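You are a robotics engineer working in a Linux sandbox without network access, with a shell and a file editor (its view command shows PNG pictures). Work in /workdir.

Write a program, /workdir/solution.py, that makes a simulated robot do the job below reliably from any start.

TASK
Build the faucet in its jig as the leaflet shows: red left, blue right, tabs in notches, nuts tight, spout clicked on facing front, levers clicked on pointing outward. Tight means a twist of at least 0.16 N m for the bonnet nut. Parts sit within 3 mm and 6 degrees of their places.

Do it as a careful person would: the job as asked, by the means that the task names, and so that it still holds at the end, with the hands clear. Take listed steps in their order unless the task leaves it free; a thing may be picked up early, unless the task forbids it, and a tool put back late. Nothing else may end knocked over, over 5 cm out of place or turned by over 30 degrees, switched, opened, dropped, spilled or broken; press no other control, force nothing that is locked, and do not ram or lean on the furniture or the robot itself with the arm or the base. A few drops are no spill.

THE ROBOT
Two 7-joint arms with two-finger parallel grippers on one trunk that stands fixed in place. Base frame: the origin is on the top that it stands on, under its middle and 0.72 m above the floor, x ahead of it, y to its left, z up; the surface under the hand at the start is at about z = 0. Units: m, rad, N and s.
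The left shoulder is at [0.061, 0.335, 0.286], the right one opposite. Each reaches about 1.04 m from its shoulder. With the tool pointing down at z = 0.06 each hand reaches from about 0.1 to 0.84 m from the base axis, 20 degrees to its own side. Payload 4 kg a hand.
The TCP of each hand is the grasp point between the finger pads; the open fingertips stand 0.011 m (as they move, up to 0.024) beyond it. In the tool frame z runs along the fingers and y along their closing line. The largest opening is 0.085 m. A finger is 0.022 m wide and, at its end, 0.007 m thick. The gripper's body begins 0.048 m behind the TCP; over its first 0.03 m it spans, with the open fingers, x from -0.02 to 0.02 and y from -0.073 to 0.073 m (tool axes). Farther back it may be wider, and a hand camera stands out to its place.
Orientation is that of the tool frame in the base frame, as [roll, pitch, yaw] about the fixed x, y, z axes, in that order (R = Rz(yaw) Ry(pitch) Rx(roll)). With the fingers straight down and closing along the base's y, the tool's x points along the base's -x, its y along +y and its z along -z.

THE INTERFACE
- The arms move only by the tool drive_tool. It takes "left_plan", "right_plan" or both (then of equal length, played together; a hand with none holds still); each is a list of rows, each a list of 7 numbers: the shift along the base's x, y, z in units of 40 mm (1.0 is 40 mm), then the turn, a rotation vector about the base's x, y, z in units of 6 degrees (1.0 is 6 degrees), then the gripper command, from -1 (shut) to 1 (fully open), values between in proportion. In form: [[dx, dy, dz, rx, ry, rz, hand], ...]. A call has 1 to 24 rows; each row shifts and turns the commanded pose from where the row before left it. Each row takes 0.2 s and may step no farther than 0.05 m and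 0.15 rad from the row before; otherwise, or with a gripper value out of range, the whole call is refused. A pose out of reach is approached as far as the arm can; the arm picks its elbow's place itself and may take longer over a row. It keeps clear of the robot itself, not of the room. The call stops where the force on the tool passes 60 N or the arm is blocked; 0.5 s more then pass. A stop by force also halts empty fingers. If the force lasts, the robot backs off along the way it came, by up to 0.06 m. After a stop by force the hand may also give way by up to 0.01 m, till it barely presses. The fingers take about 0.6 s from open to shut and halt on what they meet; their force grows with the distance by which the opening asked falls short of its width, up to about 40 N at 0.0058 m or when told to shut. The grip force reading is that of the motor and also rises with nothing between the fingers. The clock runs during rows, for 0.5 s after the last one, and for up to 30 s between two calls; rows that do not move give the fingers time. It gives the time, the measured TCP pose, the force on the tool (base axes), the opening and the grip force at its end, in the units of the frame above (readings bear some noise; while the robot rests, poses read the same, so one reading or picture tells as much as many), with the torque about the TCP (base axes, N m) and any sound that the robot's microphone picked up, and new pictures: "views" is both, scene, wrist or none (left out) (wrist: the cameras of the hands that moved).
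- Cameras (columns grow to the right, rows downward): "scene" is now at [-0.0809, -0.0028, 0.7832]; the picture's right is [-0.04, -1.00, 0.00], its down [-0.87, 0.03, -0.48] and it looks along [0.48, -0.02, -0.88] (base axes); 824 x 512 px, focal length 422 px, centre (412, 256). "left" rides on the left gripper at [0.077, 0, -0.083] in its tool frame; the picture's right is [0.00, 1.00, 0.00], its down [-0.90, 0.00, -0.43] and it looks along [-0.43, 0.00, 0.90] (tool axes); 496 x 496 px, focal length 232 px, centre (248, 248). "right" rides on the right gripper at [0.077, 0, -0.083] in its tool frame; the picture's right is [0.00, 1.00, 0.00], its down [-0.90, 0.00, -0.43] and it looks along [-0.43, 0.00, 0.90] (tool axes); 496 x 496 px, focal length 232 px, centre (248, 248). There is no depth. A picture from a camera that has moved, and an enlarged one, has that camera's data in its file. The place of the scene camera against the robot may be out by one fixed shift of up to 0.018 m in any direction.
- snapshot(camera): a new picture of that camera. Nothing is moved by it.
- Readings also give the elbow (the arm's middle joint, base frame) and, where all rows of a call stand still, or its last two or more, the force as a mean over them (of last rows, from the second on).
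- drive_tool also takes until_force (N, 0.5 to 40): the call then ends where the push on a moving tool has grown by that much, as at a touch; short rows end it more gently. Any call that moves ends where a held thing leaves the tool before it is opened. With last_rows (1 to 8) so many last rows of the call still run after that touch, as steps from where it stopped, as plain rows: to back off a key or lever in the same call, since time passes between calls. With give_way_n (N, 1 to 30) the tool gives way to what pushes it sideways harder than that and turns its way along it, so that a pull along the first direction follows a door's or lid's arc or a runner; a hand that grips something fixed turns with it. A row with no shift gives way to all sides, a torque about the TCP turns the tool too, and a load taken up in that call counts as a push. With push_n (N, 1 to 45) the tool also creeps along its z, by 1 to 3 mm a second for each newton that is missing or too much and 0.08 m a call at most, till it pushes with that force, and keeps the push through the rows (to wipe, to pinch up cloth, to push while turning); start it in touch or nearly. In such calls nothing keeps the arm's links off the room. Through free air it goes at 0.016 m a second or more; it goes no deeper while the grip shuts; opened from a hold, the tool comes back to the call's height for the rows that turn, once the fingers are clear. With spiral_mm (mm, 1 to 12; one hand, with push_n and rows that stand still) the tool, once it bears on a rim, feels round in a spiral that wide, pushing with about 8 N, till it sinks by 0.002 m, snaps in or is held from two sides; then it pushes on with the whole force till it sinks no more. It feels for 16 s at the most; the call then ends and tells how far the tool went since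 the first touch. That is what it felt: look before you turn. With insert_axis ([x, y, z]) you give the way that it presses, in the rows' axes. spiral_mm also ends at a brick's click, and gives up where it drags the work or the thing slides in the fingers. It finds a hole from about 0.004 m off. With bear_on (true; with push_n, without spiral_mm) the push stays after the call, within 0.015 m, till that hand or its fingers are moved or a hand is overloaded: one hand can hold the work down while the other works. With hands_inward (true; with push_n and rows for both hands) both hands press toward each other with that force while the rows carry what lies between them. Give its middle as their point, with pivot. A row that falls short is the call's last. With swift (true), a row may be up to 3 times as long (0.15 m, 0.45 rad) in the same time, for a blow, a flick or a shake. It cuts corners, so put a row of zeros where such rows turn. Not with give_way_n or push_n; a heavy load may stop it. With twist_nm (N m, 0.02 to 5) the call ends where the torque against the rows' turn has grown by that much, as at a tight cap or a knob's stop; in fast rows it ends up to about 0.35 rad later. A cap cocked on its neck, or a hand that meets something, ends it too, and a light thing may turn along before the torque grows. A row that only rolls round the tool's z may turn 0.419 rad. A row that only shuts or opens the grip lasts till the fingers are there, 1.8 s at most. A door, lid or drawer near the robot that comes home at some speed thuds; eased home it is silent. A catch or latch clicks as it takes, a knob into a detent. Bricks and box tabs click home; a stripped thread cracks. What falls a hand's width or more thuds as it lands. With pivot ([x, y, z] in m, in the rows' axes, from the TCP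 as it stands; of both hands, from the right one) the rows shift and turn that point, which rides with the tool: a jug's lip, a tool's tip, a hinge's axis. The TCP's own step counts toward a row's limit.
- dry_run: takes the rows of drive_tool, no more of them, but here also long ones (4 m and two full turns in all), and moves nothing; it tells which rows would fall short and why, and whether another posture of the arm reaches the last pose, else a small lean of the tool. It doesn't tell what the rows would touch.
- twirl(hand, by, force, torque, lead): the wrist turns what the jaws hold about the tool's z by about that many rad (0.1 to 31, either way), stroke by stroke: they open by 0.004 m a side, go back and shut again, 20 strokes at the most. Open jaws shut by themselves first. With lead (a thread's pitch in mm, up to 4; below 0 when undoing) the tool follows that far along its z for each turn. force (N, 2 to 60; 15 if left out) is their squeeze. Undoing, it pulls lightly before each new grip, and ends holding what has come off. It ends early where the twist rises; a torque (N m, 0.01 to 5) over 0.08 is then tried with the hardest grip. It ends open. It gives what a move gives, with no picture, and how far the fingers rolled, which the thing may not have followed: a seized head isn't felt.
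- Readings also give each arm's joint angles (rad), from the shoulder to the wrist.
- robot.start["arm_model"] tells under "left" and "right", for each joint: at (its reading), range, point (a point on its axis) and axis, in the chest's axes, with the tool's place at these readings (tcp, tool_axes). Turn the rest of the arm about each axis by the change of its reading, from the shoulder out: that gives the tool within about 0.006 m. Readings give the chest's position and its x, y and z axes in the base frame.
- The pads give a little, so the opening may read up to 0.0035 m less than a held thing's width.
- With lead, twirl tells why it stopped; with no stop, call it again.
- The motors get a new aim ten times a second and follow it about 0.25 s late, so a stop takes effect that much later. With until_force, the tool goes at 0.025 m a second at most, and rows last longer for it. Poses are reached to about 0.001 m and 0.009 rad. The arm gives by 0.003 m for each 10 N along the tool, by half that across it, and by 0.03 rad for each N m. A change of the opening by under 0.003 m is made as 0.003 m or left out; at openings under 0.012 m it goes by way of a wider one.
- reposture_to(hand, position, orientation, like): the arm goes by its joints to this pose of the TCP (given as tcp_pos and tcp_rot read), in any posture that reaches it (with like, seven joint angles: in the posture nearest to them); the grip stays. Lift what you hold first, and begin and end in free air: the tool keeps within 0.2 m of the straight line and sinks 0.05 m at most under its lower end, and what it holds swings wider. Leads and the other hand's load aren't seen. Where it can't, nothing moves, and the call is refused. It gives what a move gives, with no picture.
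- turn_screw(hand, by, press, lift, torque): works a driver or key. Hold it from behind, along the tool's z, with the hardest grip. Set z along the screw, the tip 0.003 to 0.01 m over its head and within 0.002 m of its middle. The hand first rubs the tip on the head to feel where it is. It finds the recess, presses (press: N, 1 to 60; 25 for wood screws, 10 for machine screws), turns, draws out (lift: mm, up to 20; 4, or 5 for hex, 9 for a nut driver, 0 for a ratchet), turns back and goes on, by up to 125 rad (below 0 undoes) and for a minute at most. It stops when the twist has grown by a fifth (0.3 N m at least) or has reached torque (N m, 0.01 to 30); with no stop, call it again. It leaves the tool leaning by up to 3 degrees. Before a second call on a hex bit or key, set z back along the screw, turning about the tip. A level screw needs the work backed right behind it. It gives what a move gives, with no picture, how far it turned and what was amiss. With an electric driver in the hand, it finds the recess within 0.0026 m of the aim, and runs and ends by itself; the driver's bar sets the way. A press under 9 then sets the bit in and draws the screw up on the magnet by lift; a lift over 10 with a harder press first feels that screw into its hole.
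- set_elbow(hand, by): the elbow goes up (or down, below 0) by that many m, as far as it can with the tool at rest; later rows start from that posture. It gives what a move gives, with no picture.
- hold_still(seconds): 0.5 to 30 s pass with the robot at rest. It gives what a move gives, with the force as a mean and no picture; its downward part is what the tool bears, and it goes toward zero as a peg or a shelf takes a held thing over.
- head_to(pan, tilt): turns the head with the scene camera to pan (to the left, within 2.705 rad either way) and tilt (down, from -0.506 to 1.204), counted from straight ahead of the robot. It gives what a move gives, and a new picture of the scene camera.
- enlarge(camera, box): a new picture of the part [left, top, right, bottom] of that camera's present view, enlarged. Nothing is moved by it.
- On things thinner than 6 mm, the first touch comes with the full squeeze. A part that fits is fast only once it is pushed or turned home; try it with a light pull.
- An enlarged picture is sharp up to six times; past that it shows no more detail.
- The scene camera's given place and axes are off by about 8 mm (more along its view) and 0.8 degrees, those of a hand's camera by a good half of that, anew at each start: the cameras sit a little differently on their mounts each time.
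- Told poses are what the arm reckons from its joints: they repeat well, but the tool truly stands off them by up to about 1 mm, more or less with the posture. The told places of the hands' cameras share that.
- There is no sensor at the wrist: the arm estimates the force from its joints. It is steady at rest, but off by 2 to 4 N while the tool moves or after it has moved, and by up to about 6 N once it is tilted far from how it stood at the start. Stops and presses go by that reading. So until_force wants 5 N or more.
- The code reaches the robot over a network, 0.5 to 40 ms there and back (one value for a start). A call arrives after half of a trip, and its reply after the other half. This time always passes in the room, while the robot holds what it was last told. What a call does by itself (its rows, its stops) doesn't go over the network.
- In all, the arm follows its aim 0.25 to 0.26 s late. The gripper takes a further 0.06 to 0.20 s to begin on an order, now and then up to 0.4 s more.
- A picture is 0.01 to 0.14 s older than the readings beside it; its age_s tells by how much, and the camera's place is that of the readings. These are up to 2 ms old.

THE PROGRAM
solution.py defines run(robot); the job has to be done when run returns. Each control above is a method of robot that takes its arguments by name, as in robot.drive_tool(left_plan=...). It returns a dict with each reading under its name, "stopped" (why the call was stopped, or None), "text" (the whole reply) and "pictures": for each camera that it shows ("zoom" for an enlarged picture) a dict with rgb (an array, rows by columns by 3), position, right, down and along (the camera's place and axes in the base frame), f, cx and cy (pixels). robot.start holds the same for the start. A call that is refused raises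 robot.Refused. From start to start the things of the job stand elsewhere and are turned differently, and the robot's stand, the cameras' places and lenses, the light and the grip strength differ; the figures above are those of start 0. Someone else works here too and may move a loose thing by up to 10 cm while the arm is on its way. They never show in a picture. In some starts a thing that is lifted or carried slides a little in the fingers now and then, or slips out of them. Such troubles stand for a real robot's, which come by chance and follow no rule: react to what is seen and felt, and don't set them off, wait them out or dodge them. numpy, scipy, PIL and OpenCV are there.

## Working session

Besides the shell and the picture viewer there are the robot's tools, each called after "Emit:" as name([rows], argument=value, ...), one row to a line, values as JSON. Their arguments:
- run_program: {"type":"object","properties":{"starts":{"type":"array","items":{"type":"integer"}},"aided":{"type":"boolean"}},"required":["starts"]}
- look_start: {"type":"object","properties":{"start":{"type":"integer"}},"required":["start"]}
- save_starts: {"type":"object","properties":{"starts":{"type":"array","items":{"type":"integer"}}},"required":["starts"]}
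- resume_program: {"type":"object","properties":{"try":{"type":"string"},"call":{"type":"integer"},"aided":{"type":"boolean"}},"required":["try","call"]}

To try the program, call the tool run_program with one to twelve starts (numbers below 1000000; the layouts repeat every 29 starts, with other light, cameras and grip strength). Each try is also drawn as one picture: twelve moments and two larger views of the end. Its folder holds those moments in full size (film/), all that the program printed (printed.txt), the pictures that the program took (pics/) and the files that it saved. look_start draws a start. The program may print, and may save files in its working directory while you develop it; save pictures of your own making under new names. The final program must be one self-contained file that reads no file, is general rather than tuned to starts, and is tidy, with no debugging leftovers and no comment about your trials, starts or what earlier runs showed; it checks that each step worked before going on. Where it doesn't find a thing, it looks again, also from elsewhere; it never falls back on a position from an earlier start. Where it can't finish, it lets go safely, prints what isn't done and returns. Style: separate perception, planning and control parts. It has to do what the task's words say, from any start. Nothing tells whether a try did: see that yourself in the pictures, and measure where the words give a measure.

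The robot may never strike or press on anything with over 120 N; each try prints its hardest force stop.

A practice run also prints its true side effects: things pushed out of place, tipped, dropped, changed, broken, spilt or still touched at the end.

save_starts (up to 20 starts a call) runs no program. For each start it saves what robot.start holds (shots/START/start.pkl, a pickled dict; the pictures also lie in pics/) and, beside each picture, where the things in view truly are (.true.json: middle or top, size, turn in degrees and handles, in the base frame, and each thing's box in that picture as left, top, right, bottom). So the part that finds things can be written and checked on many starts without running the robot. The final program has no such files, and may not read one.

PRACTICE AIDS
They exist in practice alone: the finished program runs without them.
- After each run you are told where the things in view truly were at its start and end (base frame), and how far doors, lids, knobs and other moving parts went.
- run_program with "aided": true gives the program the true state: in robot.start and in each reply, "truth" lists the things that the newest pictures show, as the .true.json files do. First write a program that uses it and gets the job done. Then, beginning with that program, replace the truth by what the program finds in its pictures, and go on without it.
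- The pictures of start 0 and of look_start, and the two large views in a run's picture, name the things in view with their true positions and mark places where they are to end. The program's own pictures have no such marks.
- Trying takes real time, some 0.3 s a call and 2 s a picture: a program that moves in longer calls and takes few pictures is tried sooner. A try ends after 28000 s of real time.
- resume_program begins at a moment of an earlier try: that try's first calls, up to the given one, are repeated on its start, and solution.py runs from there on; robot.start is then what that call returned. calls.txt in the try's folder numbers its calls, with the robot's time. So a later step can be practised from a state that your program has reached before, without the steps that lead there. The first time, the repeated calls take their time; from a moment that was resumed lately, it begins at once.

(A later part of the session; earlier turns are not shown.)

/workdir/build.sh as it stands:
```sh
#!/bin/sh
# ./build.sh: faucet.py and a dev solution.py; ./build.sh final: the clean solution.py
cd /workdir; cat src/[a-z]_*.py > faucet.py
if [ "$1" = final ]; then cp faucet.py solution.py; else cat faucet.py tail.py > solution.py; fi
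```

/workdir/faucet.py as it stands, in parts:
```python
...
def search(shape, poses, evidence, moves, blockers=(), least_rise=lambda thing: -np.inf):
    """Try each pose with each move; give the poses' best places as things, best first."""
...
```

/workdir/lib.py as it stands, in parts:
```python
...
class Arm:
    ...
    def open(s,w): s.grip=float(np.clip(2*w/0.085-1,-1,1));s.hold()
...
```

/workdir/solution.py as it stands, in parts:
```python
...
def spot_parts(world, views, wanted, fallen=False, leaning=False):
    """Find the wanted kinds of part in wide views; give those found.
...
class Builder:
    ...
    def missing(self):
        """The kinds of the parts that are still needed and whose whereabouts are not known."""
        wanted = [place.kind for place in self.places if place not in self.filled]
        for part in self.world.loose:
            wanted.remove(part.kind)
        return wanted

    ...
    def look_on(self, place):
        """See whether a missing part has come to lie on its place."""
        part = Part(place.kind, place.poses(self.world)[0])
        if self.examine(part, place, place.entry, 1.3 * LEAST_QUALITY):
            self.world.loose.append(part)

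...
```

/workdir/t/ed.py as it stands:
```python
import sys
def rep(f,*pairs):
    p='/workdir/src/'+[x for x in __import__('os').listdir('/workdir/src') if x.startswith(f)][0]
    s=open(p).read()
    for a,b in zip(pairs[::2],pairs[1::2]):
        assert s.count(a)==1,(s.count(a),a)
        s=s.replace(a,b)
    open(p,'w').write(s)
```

```bash
cd /workdir; cat > t/lookon.py <<'EOF'
import glob,re,sys,collections
S=collections.defaultdict(list)
for f in sorted(sum([glob.glob(f'runs/{r}_start*/log.txt') for r in sys.argv[1:]],[])):
    on=False
    for l in open(f):
        if re.search(r'\d+ +look_on$',l.strip()): on=True;best=0
        m=re.search(r'<locate (\D+) ([\d.]+)',l)
        if m and on: best=max(best,float(m.group(2)));k=m.group(1).split()[-1]
        m=re.search(r'<examine (\w+)',l)
        if m and on:
            on=False;e=re.search(r'ERR\[(.*?)\]',l);bad=m.group(1)=='True' and (not e or max(abs(float(x)) for x in e.group(1).split()[:3])>4)
            S[k,m.group(1),bad].append(best)
for k in sorted(S): print(k,len(S[k]),sorted(S[k])[-6:] if k[1]=='False' else sorted(S[k])[:6])
EOF
python t/lookon.py 030 031 032 033 034 035; python t/post_sum.py 035 | cut -c1-260
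```

```text
('bell', 'False', False) 8 [0.09, 0.1, 0.1, 0.1, 0.11, 0.11]
('bell', 'True', False) 2 [0.49, 0.66]
('cartridge', 'False', False) 1 [0.14]
('cartridge', 'True', False) 8 [0.53, 0.54, 0.55, 0.57, 0.6, 0.6]
('collar', 'False', False) 4 [0.12, 0.16, 0.17, 0.2]
('collar', 'True', False) 74 [0.42, 0.42, 0.43, 0.44, 0.44, 0.44]
('lever', 'True', False) 10 [0.52, 0.57, 0.59, 0.6, 0.6, 0.61]
('nut', 'False', False) 1 [0.11]
('nut', 'True', False) 6 [0.48, 0.52, 0.52, 0.52, 0.55, 0.56]
('ring', 'False', False) 20 [0.13, 0.13, 0.15, 0.16, 0.16, 0.18]
('ring', 'True', False) 7 [0.65, 0.66, 0.68, 0.7, 0.73, 0.73]
('rod', 'False', False) 9 [0.1, 0.1, 0.11, 0.11, 0.11, 0.11]
('rod', 'True', False) 4 [0.61, 0.67, 0.68, 0.74]
('spout', 'False', False) 18 [0.11, 0.11, 0.12, 0.12, 0.17, 0.17]
('spout', 'True', False) 4 [0.48, 0.51, 0.56, 0.57]
214 collar: DROP 10.78/2.36 w32.8 slip survey spot insp67:0.25 survey look_on exT[0.2 -0.1 0.1 0.] insp77:0.59 exT[0.1 -0.1 0.1 0.]
214 left bell: DROP 64.25/48.06 w0.0 slip survey look_on exT[0.8 0.1 0.5 0.] insp93:0.61 exT[1. 0.5 0.1 0.]
214 right bell: DROP 47.18/45.78 w8.8 slip survey spot insp107:0.64 exT[0.8 0.3 0.1 0.]
214 lift rod: DROP 7.77/3.31 w13.6 slip survey look_on exT[2.1 0.2 0.1 0.] insp123:0.73 exT[0.9 0.3 2. 0.]
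214 spout: slip survey spot insp136:0.48 take insert DROP 18.9/17.98 w20.9 slip survey look_on exT[5.1 2.2 4.6 -0.4] insp148:0.56 exT[5. 2.4 4.6 -0.5] rework take exT[0.7 0.1 0.1 0.4]
214 left lever: DROP 10.39/2.57 w22.9 slip survey look_on exT[3.4 3.1 15.9 -4.9] insp167:0.52 take insert exT[1.8 -0.8 0.1 -5.9] rework take exT[1.5 -0.9 0.1 0.8] press exT[0.4 -1.7 0.1 -1.3]
214 right lever: DROP 8.89/5.41 w20.9 slip survey look_on exT[0.2 -0.5 0.1 2.] insp193:0.69 exT[0.9 -0.5 0.1 2.4] press exT[0.1 -1. 0.1 2.]
218 right cartridge: slip survey spot insp30:0.59 take set_down insp34:0.58 take set_down insp38:0.71 take insert exT[0.7 0.4 0.2 1.2]
218 collar: DROP 33.12/16.45 w26.7 slip survey look_on exT[0.4 0.1 0.2 0.] insp86:0.69 exT[0.4 0.2 0.2 0.]
218 left bell: DROP 62.56/33.72 w8.7 slip survey spot insp100:0.66 exT[1.1 0.6 0.2 0.]
218 right bell: DROP 60.38/40.26 w37.1 slip survey spot insp114:0.62 exT[0.8 0.1 0.2 0.]
218 lift rod: DROP 13.43/8.43 w13.6 slip survey look_on exT[2. 0.6 2.8 0.] insp130:0.72 exT[2. 0.3 3. 0.]
218 spout: DROP 12.22/3.66 w20.9 slip survey look_on exT[5. 2.1 4.4 -0.1] insp146:0.48 exT[4.7 1.9 4.6 0.2] rework take exT[0.4 0.1 0.2 -0.8]
218 left lever: DROP 8.67/2.16 w22.9 slip survey look_on exT[0.8 0.5 4.9 -0.4] insp165:0.75 exT[0.8 0.8 6.7 -0.2] press exT[0.5 -1.3 0.2 -2.]
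218 right lever: DROP 14.18/10.08 w22.3 slip survey look_on exT[0.4 0.3 0.2 7.8] insp183:0.72 exT[0.4 0.1 0.2 8.1] rework take exT[1.1 0.1 0.2 0.3] press exT[0.5 -1.6 0.2 0.4]
221 collar: DROP 16.05/15.79 w26.7 slip survey look_on exT[0.4 0.3 0. 0.] insp74:0.62 exT[0.4 0.3 0. 0.]
221 left bell: DROP 47.61/26.76 w8.7 slip survey look_on exT[1.1 -0. 0.1 0.] insp90:0.61 exT[1.1 0.1 0.1 0.]
221 right bell: DROP 40.01/23.27 w8.7 slip survey spot insp104:0.61 exT[1.2 0.6 0. 0.]
221 lift rod: DROP 21.25/11.78 w13.6 slip survey look_on exT[2.3 0.5 4.8 0.] insp120:0.68 exT[2.8 0.3 4.1 0.]
221 spout: DROP 11.01/5.68 w20.9 slip survey look_on exT[5.9 2.8 4.6 1.1] insp136:0.47 exT[4.7 2.9 4.7 0.1] rework take exT[1.1 0.8 0.1 0.4]
221 left lever: DROP 13.82/6.95 w22.3 slip survey look_on exT[1.7 -1. 0.1 9.8] insp155:0.72 exT[0.6 0.3 3.2 9.3] rework take exT[0.8 0.3 5.2 3.7] press exT[0.4 -1.1 0.1 -0.1]
221 right lever: DROP 7.32/1.98 w22.9 slip survey look_on exT[0.5 -0.7 0.1 0.6] insp176:0.66 exT[0.2 -0.5 0. 0.1] press exT[0.7 -2.2 3. 1.3]
227 collar: DROP 34.38/22.18 w16.8 slip survey spot insp77:0.28 survey spot insp85:0.27 survey look_on exT[0.5 0. 0.2 0.] insp95:0.62 exT[0.3 -0. 0.2 0.]
227 left bell: DROP 20.78/17.58 w42.0 slip survey spot insp109:0.61 exT[1.3 1. 0.2 0.]
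227 right bell: DROP 20.94/9.59 w43.5 slip survey spot insp123:0.68 exT[0.6 0.4 0.2 0.]
227 lift rod: DROP 14.08/0.4 w13.2 slip survey look_on exT[1.4 -0. 2.5 0.] insp139:0.75 exT[1.4 0.3 2.5 0.]
227 spout: DROP 17.57/8.87 w20.7 slip survey look_on exT[5.2 2.2 5.2 -0.6] insp155:0.58 exT[4.9 2.1 4.5 -1.] rework take exT[0.2 0. 0.2 0.2]
227 left lever: DROP 11.85/11.06 w22.5 slip survey look_on exT[0.2 0.6 4.7 3.9] insp174:0.72 exT[0.3 0.5 3.8 4.2] rework take exT[0.3 0.6 4.3 0.6] press exT[0.4 -1.1 0.2 0.9]
227 right lever: DROP 7.52/6.6 w22.8 slip survey look_on exT[0.1 0.3 0.2 -0.2] insp195:0.72 exT[0. 0.9 0.2 -0.6] press exT[0.2 -0.9 0.2 -0.4]
```

```bash
cd /workdir/t && cat > e59.py <<'EOF'
from ed import rep
rep('e', '''            for fallen in (False, True):
                world.loose += spot_parts(world, views, self.missing(), fallen)
            if round_ == 0 and place.kind in self.missing():
                self.look_on(place)
''', '''            world.loose += spot_parts(world, views, self.missing())
            if round_ == 0 and place.kind in self.missing():
                self.look_on(place)
            world.loose += spot_parts(world, views, self.missing(), fallen=True)
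''')
EOF
python e59.py && cd .. && rm -f hook.py && ./build.sh final && rm -rf t/src_036 && cp -r src t/src_036 && awk 'length>110{print FILENAME":"FNR": "length}' solution.py; grep -n "open(\|pickle\|truth\|hook" solution.py; wc solution.py; python -c "import solution; print('ok')"
```

```text
  2554  14891 125627 solution.py
ok
```

Emit:
run_program(starts=[1025,1026,1027,1028,1029,1030,1031,1032,1033,1034,1038,1039])

```text
start 1025: the program ran to its end; ended at 1445 s after 755 calls; force stops 0; side effects: none; picture: runs/036_start1025/film.png
truly, at the start (base frame, m): red valve cartridge middle [0.718, -0.043, 0.042], turned 104.0 degrees; packing ring middle [0.63, 0.082, 0.022], turned 180.0 degrees; handle bell middle [0.265, 0.077, 0.035], turned -180.0 degrees; blue valve cartridge middle [0.785, 0.005, 0.009], turned -89.0 degrees; packing ring middle [0.63, 0.017, 0.022], turned -180.0 degrees; handle bell middle [0.288, -0.031, 0.035], turned 91.0 degrees; spout collar middle [0.73, 0.16, 0.011], turned 40.0 degrees; lift rod middle [0.64, -0.053, 0.051], turned -180.0 degrees; bonnet nut middle [0.706, 0.093, 0.02], turned 55.0 degrees; red dot lever middle [0.135, 0.053, 0.024], turned 90.0 degrees; bonnet nut middle [0.695, 0.012, 0.02], turned 180.0 degrees; blue dot lever middle [0.205, 0.055, 0.024], turned -111.0 degrees; gooseneck spout middle [0.415, -0.058, 0.082], turned -90.0 degrees; leaflet middle [0.437, -0.265, 0.133], turned -178.0 degrees; faucet body middle [0.42, 0.062, 0.06], turned 180.0 degrees; faucet parts board middle [0.42, -0.008, 0.036], turned 180.0 degrees
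truly, at the end (base frame, m): packing ring middle [0.472, 0.062, 0.092], turned 178.0 degrees; handle bell middle [0.368, 0.06, 0.087], turned -180.0 degrees; blue valve cartridge middle [0.37, 0.061, 0.094], turned -178.0 degrees; packing ring middle [0.37, 0.061, 0.092], turned 161.0 degrees; handle bell middle [0.472, 0.062, 0.087], turned 124.0 degrees; spout collar middle [0.421, 0.062, 0.075], turned 23.0 degrees; lift rod middle [0.419, 0.038, 0.103], turned 169.0 degrees; bonnet nut middle [0.369, 0.061, 0.089], turned 57.0 degrees; red dot lever middle [0.495, 0.063, 0.125], turned -179.0 degrees; bonnet nut middle [0.471, 0.062, 0.089], turned 47.0 degrees; blue dot lever middle [0.345, 0.061, 0.125], turned -180.0 degrees; gooseneck spout middle [0.42, 0.107, 0.157], turned -179.0 degrees; leaflet middle [0.437, -0.266, 0.133], turned -178.0 degrees
right nut: the part slipped out of the fingers
spout: the part slipped out of the fingers
spout: the part slipped out of the fingers
The faucet is built.

start 1026: the program ran to its end; ended at 1006 s after 528 calls; force stops 0; side effects: none; picture: runs/036_start1026/film.png
truly, at the start (base frame, m): red valve cartridge middle [0.693, -0.064, 0.042], turned 134.0 degrees; packing ring middle [0.63, 0.082, 0.022], turned -180.0 degrees; handle bell middle [0.188, -0.046, 0.035], turned 57.0 degrees; blue valve cartridge middle [0.529, 0.182, 0.009], turned -164.0 degrees; packing ring middle [0.63, 0.017, 0.022], turned -180.0 degrees; handle bell middle [0.286, 0.008, 0.035], turned 101.0 degrees; spout collar middle [0.593, 0.152, 0.011], turned 152.0 degrees; lift rod middle [0.639, -0.054, 0.051], turned -180.0 degrees; bonnet nut middle [0.695, 0.082, 0.02], turned -180.0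 degrees; red dot lever middle [0.135, 0.053, 0.024], turned 90.0 degrees; bonnet nut middle [0.695, 0.012, 0.02], turned -180.0 degrees; blue dot lever middle [0.21, 0.071, 0.02], turned -65.0 degrees; gooseneck spout middle [0.415, -0.058, 0.082], turned -90.0 degrees; leaflet middle [0.471, -0.278, 0.133], turned -179.0 degrees; faucet body middle [0.42, 0.062, 0.06], turned -180.0 degrees; faucet parts board middle [0.42, -0.008, 0.036], turned -180.0 degrees
truly, at the end (base frame, m): red valve cartridge middle [0.471, 0.062, 0.094], turned -177.0 degrees; packing ring middle [0.47, 0.063, 0.092], turned 172.0 degrees; handle bell middle [0.368, 0.061, 0.087], turned 80.0 degrees; blue valve cartridge middle [0.369, 0.062, 0.094], turned -180.0 degrees; packing ring middle [0.369, 0.061, 0.092], turned 156.0 degrees; handle bell middle [0.471, 0.062, 0.087], turned 117.0 degrees; spout collar middle [0.419, 0.061, 0.075], turned 166.0 degrees; lift rod middle [0.419, 0.041, 0.103], turned 166.0 degrees; bonnet nut middle [0.47, 0.062, 0.089], turned 46.0 degrees; red dot lever middle [0.495, 0.062, 0.125], turned 179.0 degrees; bonnet nut middle [0.368, 0.062, 0.089], turned -178.0 degrees; blue dot lever middle [0.344, 0.062, 0.125], turned 180.0 degrees; gooseneck spout middle [0.419, 0.107, 0.157], turned -179.0 degrees; leaflet middle [0.471, -0.278, 0.133], turned -179.0 degrees
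The faucet is built.

start 1027: the program ran to its end; ended at 1217 s after 677 calls; force stops 0; side effects: none; picture: runs/036_start1027/film.png
truly, at the start (base frame, m): red valve cartridge middle [0.546, 0.087, 0.042], turned 21.0 degrees; packing ring middle [0.63, 0.082, 0.022], turned -180.0 degrees; handle bell middle [0.229, -0.034, 0.035], turned -154.0 degrees; blue valve cartridge middle [0.528, 0.17, 0.03], turned -179.0 degrees; packing ring middle [0.63, 0.017, 0.022], turned -180.0 degrees; handle bell middle [0.189, 0.154, 0.023], turned -152.0 degrees; spout collar middle [0.54, 0.016, 0.023], turned -129.0 degrees; lift rod middle [0.639, -0.054, 0.051], turned -180.0 degrees; bonnet nut middle [0.695, 0.082, 0.02], turned -180.0 degrees; red dot lever middle [0.135, 0.053, 0.024], turned 90.0 degrees; bonnet nut middle [0.706, -0.001, 0.02], turned 35.0 degrees; blue dot lever middle [0.195, 0.053, 0.024], turned -90.0 degrees; gooseneck spout middle [0.415, -0.058, 0.082], turned -90.0 degrees; leaflet middle [0.431, -0.275, 0.133], turned -179.0 degrees; faucet body middle [0.42, 0.062, 0.06], turned 180.0 degrees; faucet parts board middle [0.42, -0.008, 0.036], turned 180.0 degrees
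truly, at the end (base frame, m): red valve cartridge middle [0.472, 0.062, 0.094], turned 1.0 degrees; packing ring middle [0.472, 0.062, 0.092], turned -138.0 degrees; handle bell middle [0.472, 0.062, 0.087], turned -120.0 degrees; blue valve cartridge middle [0.37, 0.062, 0.094], turned -180.0 degrees; packing ring middle [0.37, 0.062, 0.092], turned -159.0 degrees; handle bell middle [0.37, 0.062, 0.087], turned -141.0 degrees; spout collar middle [0.42, 0.062, 0.075], turned -168.0 degrees; lift rod middle [0.419, 0.041, 0.103], turned 165.0 degrees; bonnet nut middle [0.472, 0.063, 0.089], turned -170.0 degrees; red dot lever middle [0.496, 0.063, 0.125], turned -179.0 degrees; bonnet nut middle [0.37, 0.062, 0.089], turned 152.0 degrees; blue dot lever middle [0.346, 0.062, 0.125], turned -179.0 degrees; gooseneck spout middle [0.42, 0.107, 0.157], turned -180.0 degrees; leaflet middle [0.431, -0.275, 0.133], turned -179.0 degrees
collar: the part slipped out of the fingers
spout: the part slipped out of the fingers
The faucet is built.

start 1028: the program ran to its end; ended at 1077 s after 578 calls; force stops 0; side effects: none; picture: runs/036_start1028/film.png
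truly, at the start (base frame, m): red valve cartridge middle [0.592, 0.168, 0.03], turned -82.0 degrees; packing ring middle [0.63, 0.082, 0.022], turned 180.0 degrees; handle bell middle [0.269, -0.01, 0.035], turned -73.0 degrees; blue valve cartridge middle [0.503, 0.155, 0.03], turned 40.0 degrees; packing ring middle [0.63, 0.017, 0.022], turned -180.0 degrees; handle bell middle [0.186, -0.048, 0.035], turned -153.0 degrees; spout collar middle [0.753, -0.042, 0.017], turned 58.0 degrees; lift rod middle [0.64, -0.053, 0.051], turned -180.0 degrees; bonnet nut middle [0.695, 0.082, 0.02], turned 180.0 degrees; red dot lever middle [0.135, 0.053, 0.024], turned 90.0 degrees; bonnet nut middle [0.698, 0.024, 0.02], turned -101.0 degrees; blue dot lever middle [0.195, 0.053, 0.024], turned -90.0 degrees; gooseneck spout middle [0.415, -0.058, 0.082], turned -90.0 degrees; leaflet middle [0.434, -0.272, 0.133], turned 179.0 degrees; faucet body middle [0.42, 0.062, 0.06], turned 180.0 degrees; faucet parts board middle [0.42, -0.008, 0.036], turned 180.0 degrees
truly, at the end (base frame, m): red valve cartridge middle [0.471, 0.063, 0.094], turned 180.0 degrees; packing ring middle [0.471, 0.062, 0.092], turned 174.0 degrees; handle bell middle [0.471, 0.063, 0.087], turned -46.0 degrees; blue valve cartridge middle [0.369, 0.062, 0.094], turned 1.0 degrees; packing ring middle [0.369, 0.062, 0.092], turned -157.0 degrees; handle bell middle [0.37, 0.062, 0.087], turned -128.0 degrees; spout collar middle [0.42, 0.063, 0.075], turned -79.0 degrees; lift rod middle [0.421, 0.041, 0.103], turned 164.0 degrees; bonnet nut middle [0.471, 0.063, 0.089], turned 47.0 degrees; red dot lever middle [0.495, 0.063, 0.125], turned -180.0 degrees; blue dot lever middle [0.345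, 0.062, 0.125], turned -180.0 degrees; gooseneck spout middle [0.419, 0.107, 0.157], turned -179.0 degrees; leaflet middle [0.434, -0.272, 0.133], turned 179.0 degrees
collar: the part is no longer where it was
collar: the part is not where it was expected
The faucet is built.

start 1029: the program ran to its end; ended at 1013 s after 532 calls; force stops 0; side effects: none; picture: runs/036_start1029/film.png
truly, at the start (base frame, m): red valve cartridge middle [0.493, 0.152, 0.03], turned -29.0 degrees; packing ring middle [0.63, 0.082, 0.022], turned 180.0 degrees; handle bell middle [0.178, -0.038, 0.035], turned -82.0 degrees; blue valve cartridge middle [0.553, 0.049, 0.042], turned 171.0 degrees; packing ring middle [0.63, 0.017, 0.022], turned -180.0 degrees; handle bell middle [0.319, -0.034, 0.035], turned 3.0 degrees; spout collar middle [0.497, -0.013, 0.023], turned -21.0 degrees; lift rod middle [0.64, -0.053, 0.051], turned -180.0 degrees; bonnet nut middle [0.695, 0.082, 0.02], turned 180.0 degrees; red dot lever middle [0.135, 0.053, 0.024], turned 90.0 degrees; bonnet nut middle [0.696, 0.031, 0.02], turned 101.0 degrees; blue dot lever middle [0.195, 0.053, 0.024], turned -90.0 degrees; gooseneck spout middle [0.415, -0.058, 0.082], turned -90.0 degrees; leaflet middle [0.43, -0.269, 0.133], turned -179.0 degrees; faucet body middle [0.42, 0.062, 0.06], turned 180.0 degrees; faucet parts board middle [0.42, -0.008, 0.036], turned 180.0 degrees
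truly, at the end (base frame, m): red valve cartridge middle [0.472, 0.062, 0.094], turned 0.0 degrees; packing ring middle [0.473, 0.062, 0.092], turned 175.0 degrees; handle bell middle [0.371, 0.061, 0.087], turned -66.0 degrees; blue valve cartridge middle [0.37, 0.061, 0.094], turned -179.0 degrees; packing ring middle [0.37, 0.062, 0.092], turned 141.0 degrees; handle bell middle [0.472, 0.062, 0.087], turned 31.0 degrees; spout collar middle [0.421, 0.061, 0.075], turned 13.0 degrees; lift rod middle [0.42, 0.041, 0.103], turned 166.0 degrees; bonnet nut middle [0.472, 0.062, 0.089], turned 47.0 degrees; red dot lever middle [0.496, 0.063, 0.125], turned -178.0 degrees; bonnet nut middle [0.37, 0.061, 0.089], turned 113.0 degrees; blue dot lever middle [0.346, 0.061, 0.125], turned -180.0 degrees; gooseneck spout middle [0.42, 0.107, 0.157], turned -179.0 degrees; leaflet middle [0.43, -0.269, 0.133], turned -179.0 degrees
right bell: the part is no longer where it was
right bell: the part is not where it was expected
The faucet is built.

start 1030: the program ran to its end; ended at 1110 s after 606 calls; force stops 0; side effects: none; picture: runs/036_start1030/film.png
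truly, at the start (base frame, m): red valve cartridge middle [0.544, 0.018, 0.042], turned 170.0 degrees; packing ring middle [0.63, 0.082, 0.022], turned 180.0 degrees; handle bell middle [0.189, 0.166, 0.023], turned -37.0 degrees; blue valve cartridge middle [0.784, -0.017, 0.009], turned -83.0 degrees; packing ring middle [0.63, 0.017, 0.022], turned 180.0 degrees; handle bell middle [0.258, -0.027, 0.035], turned 10.0 degrees; spout collar middle [0.524, 0.159, 0.011], turned -162.0 degrees; lift rod middle [0.64, -0.053, 0.051], turned -180.0 degrees; bonnet nut middle [0.708, 0.084, 0.02], turned -65.0 degrees; red dot lever middle [0.136, 0.066, 0.02], turned -137.0 degrees; bonnet nut middle [0.695, 0.012, 0.02], turned 180.0 degrees; blue dot lever middle [0.195, 0.053, 0.024], turned -90.0 degrees; gooseneck spout middle [0.415, -0.058, 0.082], turned -90.0 degrees; faucet body middle [0.42, 0.062, 0.06], turned 180.0 degrees; leaflet middle [0.458, -0.273, 0.133], turned 179.0 degrees; faucet parts board middle [0.42, -0.008, 0.036], turned 180.0 degrees
truly, at the end (base frame, m): red valve cartridge middle [0.471, 0.063, 0.094], turned -179.0 degrees; packing ring middle [0.47, 0.063, 0.092], turned 179.0 degrees; handle bell middle [0.369, 0.061, 0.087], turned -26.0 degrees; packing ring middle [0.369, 0.06, 0.092], turned -163.0 degrees; handle bell middle [0.471, 0.062, 0.087], turned 42.0 degrees; spout collar middle [0.42, 0.061, 0.075], turned -177.0 degrees; lift rod middle [0.419, 0.041, 0.103], turned 164.0 degrees; bonnet nut middle [0.368, 0.061, 0.089], turned 91.0 degrees; red dot lever middle [0.494, 0.064, 0.125], turned -178.0 degrees; blue dot lever middle [0.344, 0.061, 0.125], turned -178.0 degrees; gooseneck spout middle [0.418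, 0.107, 0.157], turned -178.0 degrees; leaflet middle [0.458, -0.273, 0.133], turned 179.0 degrees
right nut: the part is no longer where it was
right nut: the part is not where it was expected
The faucet is built.

start 1031: the program ran to its end; ended at 1008 s after 537 calls; force stops 0; side effects: none; picture: runs/036_start1031/film.png
truly, at the start (base frame, m): red valve cartridge middle [0.515, 0.149, 0.03], turned 158.0 degrees; packing ring middle [0.63, 0.082, 0.022], turned 180.0 degrees; handle bell middle [0.265, 0.077, 0.035], turned -180.0 degrees; blue valve cartridge middle [0.525, 0.002, 0.042], turned 133.0 degrees; packing ring middle [0.63, 0.017, 0.022], turned 180.0 degrees; handle bell middle [0.193, 0.164, 0.023], turned -76.0 degrees; spout collar middle [0.568, 0.168, 0.011], turned 91.0 degrees; lift rod middle [0.64, -0.053, 0.051], turned -180.0 degrees; bonnet nut middle [0.707, 0.091, 0.02], turned -148.0 degrees; red dot lever middle [0.135, 0.053, 0.024], turned 90.0 degrees; bonnet nut middle [0.688, -0.008, 0.02], turned 57.0 degrees; blue dot lever middle [0.195, 0.053, 0.024], turned -90.0 degrees; gooseneck spout middle [0.415, -0.058, 0.082], turned -90.0 degrees; leaflet middle [0.457, -0.284, 0.133], turned 179.0 degrees; faucet body middle [0.42, 0.062, 0.06], turned 180.0 degrees; faucet parts board middle [0.42, -0.008, 0.036], turned 180.0 degrees
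truly, at the end (base frame, m): red valve cartridge middle [0.472, 0.062, 0.094], turned -180.0 degrees; packing ring middle [0.472, 0.062, 0.092], turned 163.0 degrees; handle bell middle [0.473, 0.062, 0.087], turned -164.0 degrees; blue valve cartridge middle [0.37, 0.062, 0.094], turned 180.0 degrees; packing ring middle [0.371, 0.062, 0.092], turned 157.0 degrees; handle bell middle [0.369, 0.063, 0.087], turned -61.0 degrees; spout collar middle [0.421, 0.062, 0.075], turned 49.0 degrees; lift rod middle [0.421, 0.038, 0.103], turned 166.0 degrees; bonnet nut middle [0.37, 0.062, 0.089], turned 31.0 degrees; red dot lever middle [0.496, 0.064, 0.125], turned -178.0 degrees; blue dot lever middle [0.346, 0.062, 0.125], turned -180.0 degrees; gooseneck spout middle [0.42, 0.107, 0.157], turned -179.0 degrees; leaflet middle [0.457, -0.284, 0.133], turned 179.0 degrees
right lever: the part slipped out of the fingers
The faucet is built.

start 1032: the program ran to its end; ended at 1406 s after 494 calls; force stops 0; side effects: none; picture: runs/036_start1032/film.png
truly, at the start (base frame, m): red valve cartridge middle [0.725, 0.175, 0.03], turned 115.0 degrees; packing ring middle [0.63, 0.082, 0.022], turned 180.0 degrees; handle bell middle [0.209, 0.173, 0.023], turned -153.0 degrees; blue valve cartridge middle [0.503, 0.176, 0.03], turned -147.0 degrees; packing ring middle [0.63, 0.017, 0.022], turned 180.0 degrees; handle bell middle [0.275, -0.009, 0.035], turned 177.0 degrees; spout collar middle [0.559, 0.155, 0.011], turned 67.0 degrees; lift rod middle [0.64, -0.053, 0.051], turned -180.0 degrees; bonnet nut middle [0.7, 0.071, 0.02], turned -179.0 degrees; red dot lever middle [0.135, 0.053, 0.024], turned 90.0 degrees; bonnet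 nut middle [0.708, 0.009, 0.02], turned 48.0 degrees; blue dot lever middle [0.195, 0.053, 0.024], turned -90.0 degrees; gooseneck spout middle [0.415, -0.058, 0.082], turned -90.0 degrees; faucet body middle [0.42, 0.062, 0.06], turned 180.0 degrees; leaflet middle [0.421, -0.257, 0.133], turned -180.0 degrees; faucet parts board middle [0.42, -0.008, 0.036], turned 180.0 degrees
truly, at the end (base frame, m): red valve cartridge middle [0.472, 0.062, 0.094], turned -179.0 degrees; packing ring middle [0.472, 0.062, 0.092], turned 163.0 degrees; handle bell middle [0.37, 0.061, 0.087], turned -149.0 degrees; blue valve cartridge middle [0.37, 0.061, 0.094], turned -179.0 degrees; handle bell middle [0.472, 0.062, 0.087], turned -151.0 degrees; spout collar middle [0.421, 0.061, 0.075], turned 68.0 degrees; lift rod middle [0.416, -0.04, 0.017], turned 166.0 degrees; bonnet nut middle [0.472, 0.063, 0.089], turned 47.0 degrees; red dot lever middle [0.135, 0.053, 0.024], turned 90.0 degrees; blue dot lever middle [0.195, 0.053, 0.024], turned -90.0 degrees; gooseneck spout middle [0.415, -0.058, 0.082], turned -90.0 degrees; leaflet middle [0.421, -0.257, 0.133], turned -180.0 degrees
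right nut: the part slipped out of the fingers
lift rod: the part slipped out of the fingers
lift rod: the fingers cannot get at the part
lift rod: the fingers cannot get at the part
lift rod: the fingers cannot get at the part
lift rod: the fingers cannot get at the part
lift rod: the fingers cannot get at the part
lift rod: the fingers cannot get at the part
lift rod: the fingers cannot get at the part
lift rod: the fingers cannot get at the part
lift rod: the fingers cannot get at the part
lift rod: the fingers cannot get at the part
lift rod: the fingers cannot get at the part
lift rod: the fingers cannot get at the part
lift rod: the fingers cannot get at the part
lift rod: the fingers cannot get at the part
lift rod: the fingers cannot get at the part
lift rod: the fingers cannot get at the part
lift rod: the fingers cannot get at the part
lift rod: the fingers cannot get at the part
lift rod: the fingers cannot get at the part
Giving up: the lift rod could not be fitted
Not fitted: lift rod, spout, left lever, right lever

start 1033: the program ran to its end; ended at 1053 s after 540 calls; force stops 0; side effects: none; picture: runs/036_start1033/film.png
truly, at the start (base frame, m): red valve cartridge middle [0.464, 0.002, 0.042], turned 49.0 degrees; packing ring middle [0.63, 0.082, 0.022], turned 180.0 degrees; handle bell middle [0.25, 0.022, 0.035], turned -68.0 degrees; blue valve cartridge middle [0.532, -0.045, 0.042], turned -160.0 degrees; packing ring middle [0.63, 0.017, 0.022], turned -180.0 degrees; handle bell middle [0.182, 0.155, 0.023], turned 42.0 degrees; spout collar middle [0.753, 0.054, 0.018], turned 161.0 degrees; lift rod middle [0.64, -0.053, 0.051], turned -180.0 degrees; bonnet nut middle [0.695, 0.082, 0.02], turned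 180.0 degrees; red dot lever middle [0.135, 0.053, 0.024], turned 90.0 degrees; bonnet nut middle [0.695, 0.012, 0.02], turned 180.0 degrees; blue dot lever middle [0.195, 0.053, 0.024], turned -90.0 degrees; gooseneck spout middle [0.415, -0.058, 0.082], turned -90.0 degrees; faucet body middle [0.42, 0.062, 0.06], turned 180.0 degrees; leaflet middle [0.505, -0.266, 0.133], turned -177.0 degrees; faucet parts board middle [0.42, -0.008, 0.036], turned 180.0 degrees
truly, at the end (base frame, m): red valve cartridge middle [0.471, 0.062, 0.094], turned 0.0 degrees; packing ring middle [0.472, 0.063, 0.092], turned 180.0 degrees; handle bell middle [0.472, 0.062, 0.087], turned -45.0 degrees; blue valve cartridge middle [0.369, 0.061, 0.094], turned -180.0 degrees; packing ring middle [0.369, 0.061, 0.092], turned 163.0 degrees; handle bell middle [0.369, 0.061, 0.087], turned 47.0 degrees; spout collar middle [0.42, 0.062, 0.075], turned 15.0 degrees; lift rod middle [0.419, 0.037, 0.103], turned 167.0 degrees; bonnet nut middle [0.47, 0.063, 0.089], turned -163.0 degrees; red dot lever middle [0.494, 0.063, 0.125], turned -179.0 degrees; bonnet nut middle [0.368, 0.062, 0.089], turned 33.0 degrees; blue dot lever middle [0.344, 0.061, 0.125], turned -180.0 degrees; gooseneck spout middle [0.419, 0.107, 0.157], turned -179.0 degrees; leaflet middle [0.505, -0.266, 0.133], turned -177.0 degrees
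The faucet is built.

start 1034: the program ran to its end; ended at 1140 s after 635 calls; force stops 0; side effects: none; picture: runs/036_start1034/film.png
truly, at the start (base frame, m): red valve cartridge middle [0.683, 0.156, 0.03], turned 168.0 degrees; packing ring middle [0.63, 0.082, 0.022], turned -180.0 degrees; handle bell middle [0.222, 0.147, 0.029], turned 68.0 degrees; blue valve cartridge middle [0.638, 0.176, 0.009], turned 178.0 degrees; packing ring middle [0.63, 0.017, 0.022], turned -180.0 degrees; handle bell middle [0.219, -0.031, 0.035], turned 29.0 degrees; spout collar middle [0.725, -0.063, 0.023], turned 139.0 degrees; lift rod middle [0.64, -0.053, 0.051], turned -180.0 degrees; bonnet nut middle [0.695, 0.082, 0.02], turned 180.0 degrees; red dot lever middle [0.154, 0.062, 0.02], turned 89.0 degrees; bonnet nut middle [0.695, 0.012, 0.02], turned 180.0 degrees; blue dot lever middle [0.195, 0.053, 0.024], turned -90.0 degrees; gooseneck spout middle [0.415, -0.058, 0.082], turned -90.0 degrees; faucet body middle [0.42, 0.062, 0.06], turned -180.0 degrees; leaflet middle [0.426, -0.272, 0.133], turned -179.0 degrees; faucet parts board middle [0.42, -0.008, 0.036], turned 180.0 degrees
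truly, at the end (base frame, m): red valve cartridge middle [0.471, 0.062, 0.094], turned -179.0 degrees; packing ring middle [0.471, 0.062, 0.092], turned 175.0 degrees; handle bell middle [0.47, 0.063, 0.087], turned 69.0 degrees; blue valve cartridge middle [0.369, 0.061, 0.094], turned -179.0 degrees; packing ring middle [0.368, 0.061, 0.092], turned 162.0 degrees; handle bell middle [0.369, 0.061, 0.087], turned 5.0 degrees; spout collar middle [0.419, 0.062, 0.075], turned 9.0 degrees; lift rod middle [0.419, 0.037, 0.103], turned 158.0 degrees; red dot lever middle [0.494, 0.063, 0.125], turned -180.0 degrees; bonnet nut middle [0.368, 0.062, 0.089], turned 32.0 degrees; blue dot lever middle [0.344, 0.061, 0.125], turned -179.0 degrees; gooseneck spout middle [0.418, 0.107, 0.157], turned -179.0 degrees; leaflet middle [0.426, -0.272, 0.133], turned -179.0 degrees
right bell: the part slipped out of the fingers
The faucet is built.

start 1038: the program ran to its end; ended at 1094 s after 591 calls; force stops 0; side effects: none; picture: runs/036_start1038/film.png
truly, at the start (base frame, m): red valve cartridge middle [0.332, 0.005, 0.042], turned -16.0 degrees; packing ring middle [0.17, -0.082, 0.022], turned 0.0 degrees; handle bell middle [0.535, -0.077, 0.035], turned 0.0 degrees; blue valve cartridge middle [0.276, 0.023, 0.042], turned 15.0 degrees; packing ring middle [0.17, -0.017, 0.022], turned 0.0 degrees; handle bell middle [0.535, 0.008, 0.035], turned 0.0 degrees; spout collar middle [0.172, -0.172, 0.011], turned -144.0 degrees; lift rod middle [0.16, 0.053, 0.051], turned 0.0 degrees; bonnet nut middle [0.105, -0.082, 0.02], turned 0.0 degrees; red dot lever middle [0.689, -0.051, 0.017], turned 168.0 degrees; bonnet nut middle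 [0.105, -0.012, 0.02], turned 0.0 degrees; blue dot lever middle [0.605, -0.053, 0.024], turned 90.0 degrees; gooseneck spout middle [0.385, 0.058, 0.082], turned 90.0 degrees; leaflet middle [0.44, 0.269, 0.133], turned 4.0 degrees; faucet body middle [0.38, -0.062, 0.06], turned 0.0 degrees; faucet parts board middle [0.38, 0.008, 0.036], turned 0.0 degrees
truly, at the end (base frame, m): red valve cartridge middle [0.329, -0.062, 0.094], turned 0.0 degrees; handle bell middle [0.329, -0.062, 0.087], turned 17.0 degrees; blue valve cartridge middle [0.431, -0.062, 0.094], turned 0.0 degrees; handle bell middle [0.43, -0.061, 0.087], turned 1.0 degrees; spout collar middle [0.38, -0.062, 0.075], turned -127.0 degrees; lift rod middle [0.379, -0.042, 0.103], turned -29.0 degrees; red dot lever middle [0.304, -0.063, 0.125], turned 0.0 degrees; blue dot lever middle [0.454, -0.062, 0.125], turned 0.0 degrees; gooseneck spout middle [0.38, -0.107, 0.157], turned 0.0 degrees; leaflet middle [0.44, 0.269, 0.133], turned 4.0 degrees
The faucet is built.

start 1039: the program ran to its end; ended at 1174 s after 641 calls; force stops 0; side effects: none; picture: runs/036_start1039/film.png
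truly, at the start (base frame, m): red valve cartridge middle [0.249, -0.203, 0.009], turned 148.0 degrees; packing ring middle [0.17, -0.082, 0.022], turned 0.0 degrees; handle bell middle [0.6, -0.15, 0.029], turned -133.0 degrees; blue valve cartridge middle [0.284, -0.179, 0.009], turned -163.0 degrees; packing ring middle [0.17, -0.017, 0.022], turned 0.0 degrees; handle bell middle [0.56, 0.043, 0.035], turned -104.0 degrees; spout collar middle [0.236, -0.137, 0.019], turned -176.0 degrees; lift rod middle [0.16, 0.053, 0.051], turned 0.0 degrees; bonnet nut middle [0.105, -0.082, 0.02], turned 0.0 degrees; red dot lever middle [0.665, -0.053, 0.024], turned -90.0 degrees; bonnet nut middle [0.118, 0.005, 0.02], turned -112.0 degrees; blue dot lever middle [0.605, -0.053, 0.024], turned 90.0 degrees; gooseneck spout middle [0.385, 0.058, 0.082], turned 90.0 degrees; faucet body middle [0.38, -0.062, 0.06], turned 0.0 degrees; leaflet middle [0.417, 0.27, 0.133], turned 2.0 degrees; faucet parts board middle [0.38, 0.008, 0.036], turned 0.0 degrees
truly, at the end (base frame, m): red valve cartridge middle [0.329, -0.062, 0.094], turned 178.0 degrees; packing ring middle [0.329, -0.061, 0.092], turned -28.0 degrees; handle bell middle [0.431, -0.061, 0.087], turned -106.0 degrees; blue valve cartridge middle [0.431, -0.062, 0.094], turned 179.0 degrees; packing ring middle [0.43, -0.062, 0.092], turned -35.0 degrees; handle bell middle [0.329, -0.061, 0.087], turned -96.0 degrees; spout collar middle [0.379, -0.061, 0.075], turned -157.0 degrees; lift rod middle [0.381, -0.041, 0.103], turned -30.0 degrees; bonnet nut middle [0.43, -0.062, 0.089], turned 167.0 degrees; red dot lever middle [0.304, -0.061, 0.125], turned -1.0 degrees; bonnet nut middle [0.328,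 -0.062, 0.089], turned -76.0 degrees; blue dot lever middle [0.454, -0.063, 0.125], turned -1.0 degrees; gooseneck spout middle [0.379, -0.107, 0.157], turned -1.0 degrees; leaflet middle [0.417, 0.27, 0.133], turned 2.0 degrees
The faucet is built.
```

```bash
cd /workdir && ls && cat build.sh && diff -r src t/src_036 && echo same && wc -l solution.py src/*.py && ls runs | tail -15
```

```text
__pycache__
build.sh
d1.npy
dev.py
faucet.py
lens.pkl
lg.sh
lib.py
loc.pkl
m2.py
m3.py
m4.py
meas.py
mont.py
pics
runs
shots
show.py
side.pkl
solution.py
src
start0
t
t_cal.py
t_col.py
t_dbg.py
t_fall.py
t_loc.py
t_mat.py
t_plan.py
t_shape.py
t_side.py
t_sp.py
t_sur.py
tab.py
tail.py
v
#!/bin/sh
# ./build.sh: faucet.py and a dev solution.py; ./build.sh final: the clean solution.py
cd /workdir; cat src/[a-z]_*.py > faucet.py
if [ "$1" = final ]; then cp faucet.py solution.py; else cat faucet.py tail.py > solution.py; fi
same
  2554 solution.py
   305 src/a_geometry.py
   295 src/b_shapes.py
   620 src/c_perception.py
   625 src/d_planning.py
   709 src/e_control.py
  5108 total
035_start218
035_start221
035_start227
036_start1025
036_start1026
036_start1027
036_start1028
036_start1029
036_start1030
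036_start1031
036_start1032
036_start1033
036_start1034
036_start1038
036_start1039
```

```bash
cd /workdir && cat src/[a-z]_*.py | diff - solution.py && echo final-build && ls runs/036_start1032 runs/036_start1032/film && cat runs/036_start1032/printed.txt | head -60
```

```text
final-build
runs/036_start1032:
calls.txt
film
film.png
pics
printed.txt
solution.py

runs/036_start1032/film:
00_0s.png
01_39s.png
02_74s.png
03_111s.png
04_156s.png
05_219s.png
06_324s.png
07_536s.png
08_774s.png
09_1107s.png
10_1238s.png
11_1406s.png
right nut: the part slipped out of the fingers
lift rod: the part slipped out of the fingers
lift rod: the fingers cannot get at the part
lift rod: the fingers cannot get at the part
lift rod: the fingers cannot get at the part
lift rod: the fingers cannot get at the part
lift rod: the fingers cannot get at the part
lift rod: the fingers cannot get at the part
lift rod: the fingers cannot get at the part
lift rod: the fingers cannot get at the part
lift rod: the fingers cannot get at the part
lift rod: the fingers cannot get at the part
lift rod: the fingers cannot get at the part
lift rod: the fingers cannot get at the part
lift rod: the fingers cannot get at the part
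lift rod: the fingers cannot get at the part
lift rod: the fingers cannot get at the part
lift rod: the fingers cannot get at the part
lift rod: the fingers cannot get at the part
lift rod: the fingers cannot get at the part
lift rod: the fingers cannot get at the part
Giving up: the lift rod could not be fitted
Not fitted: lift rod, spout, left lever, right lever
```

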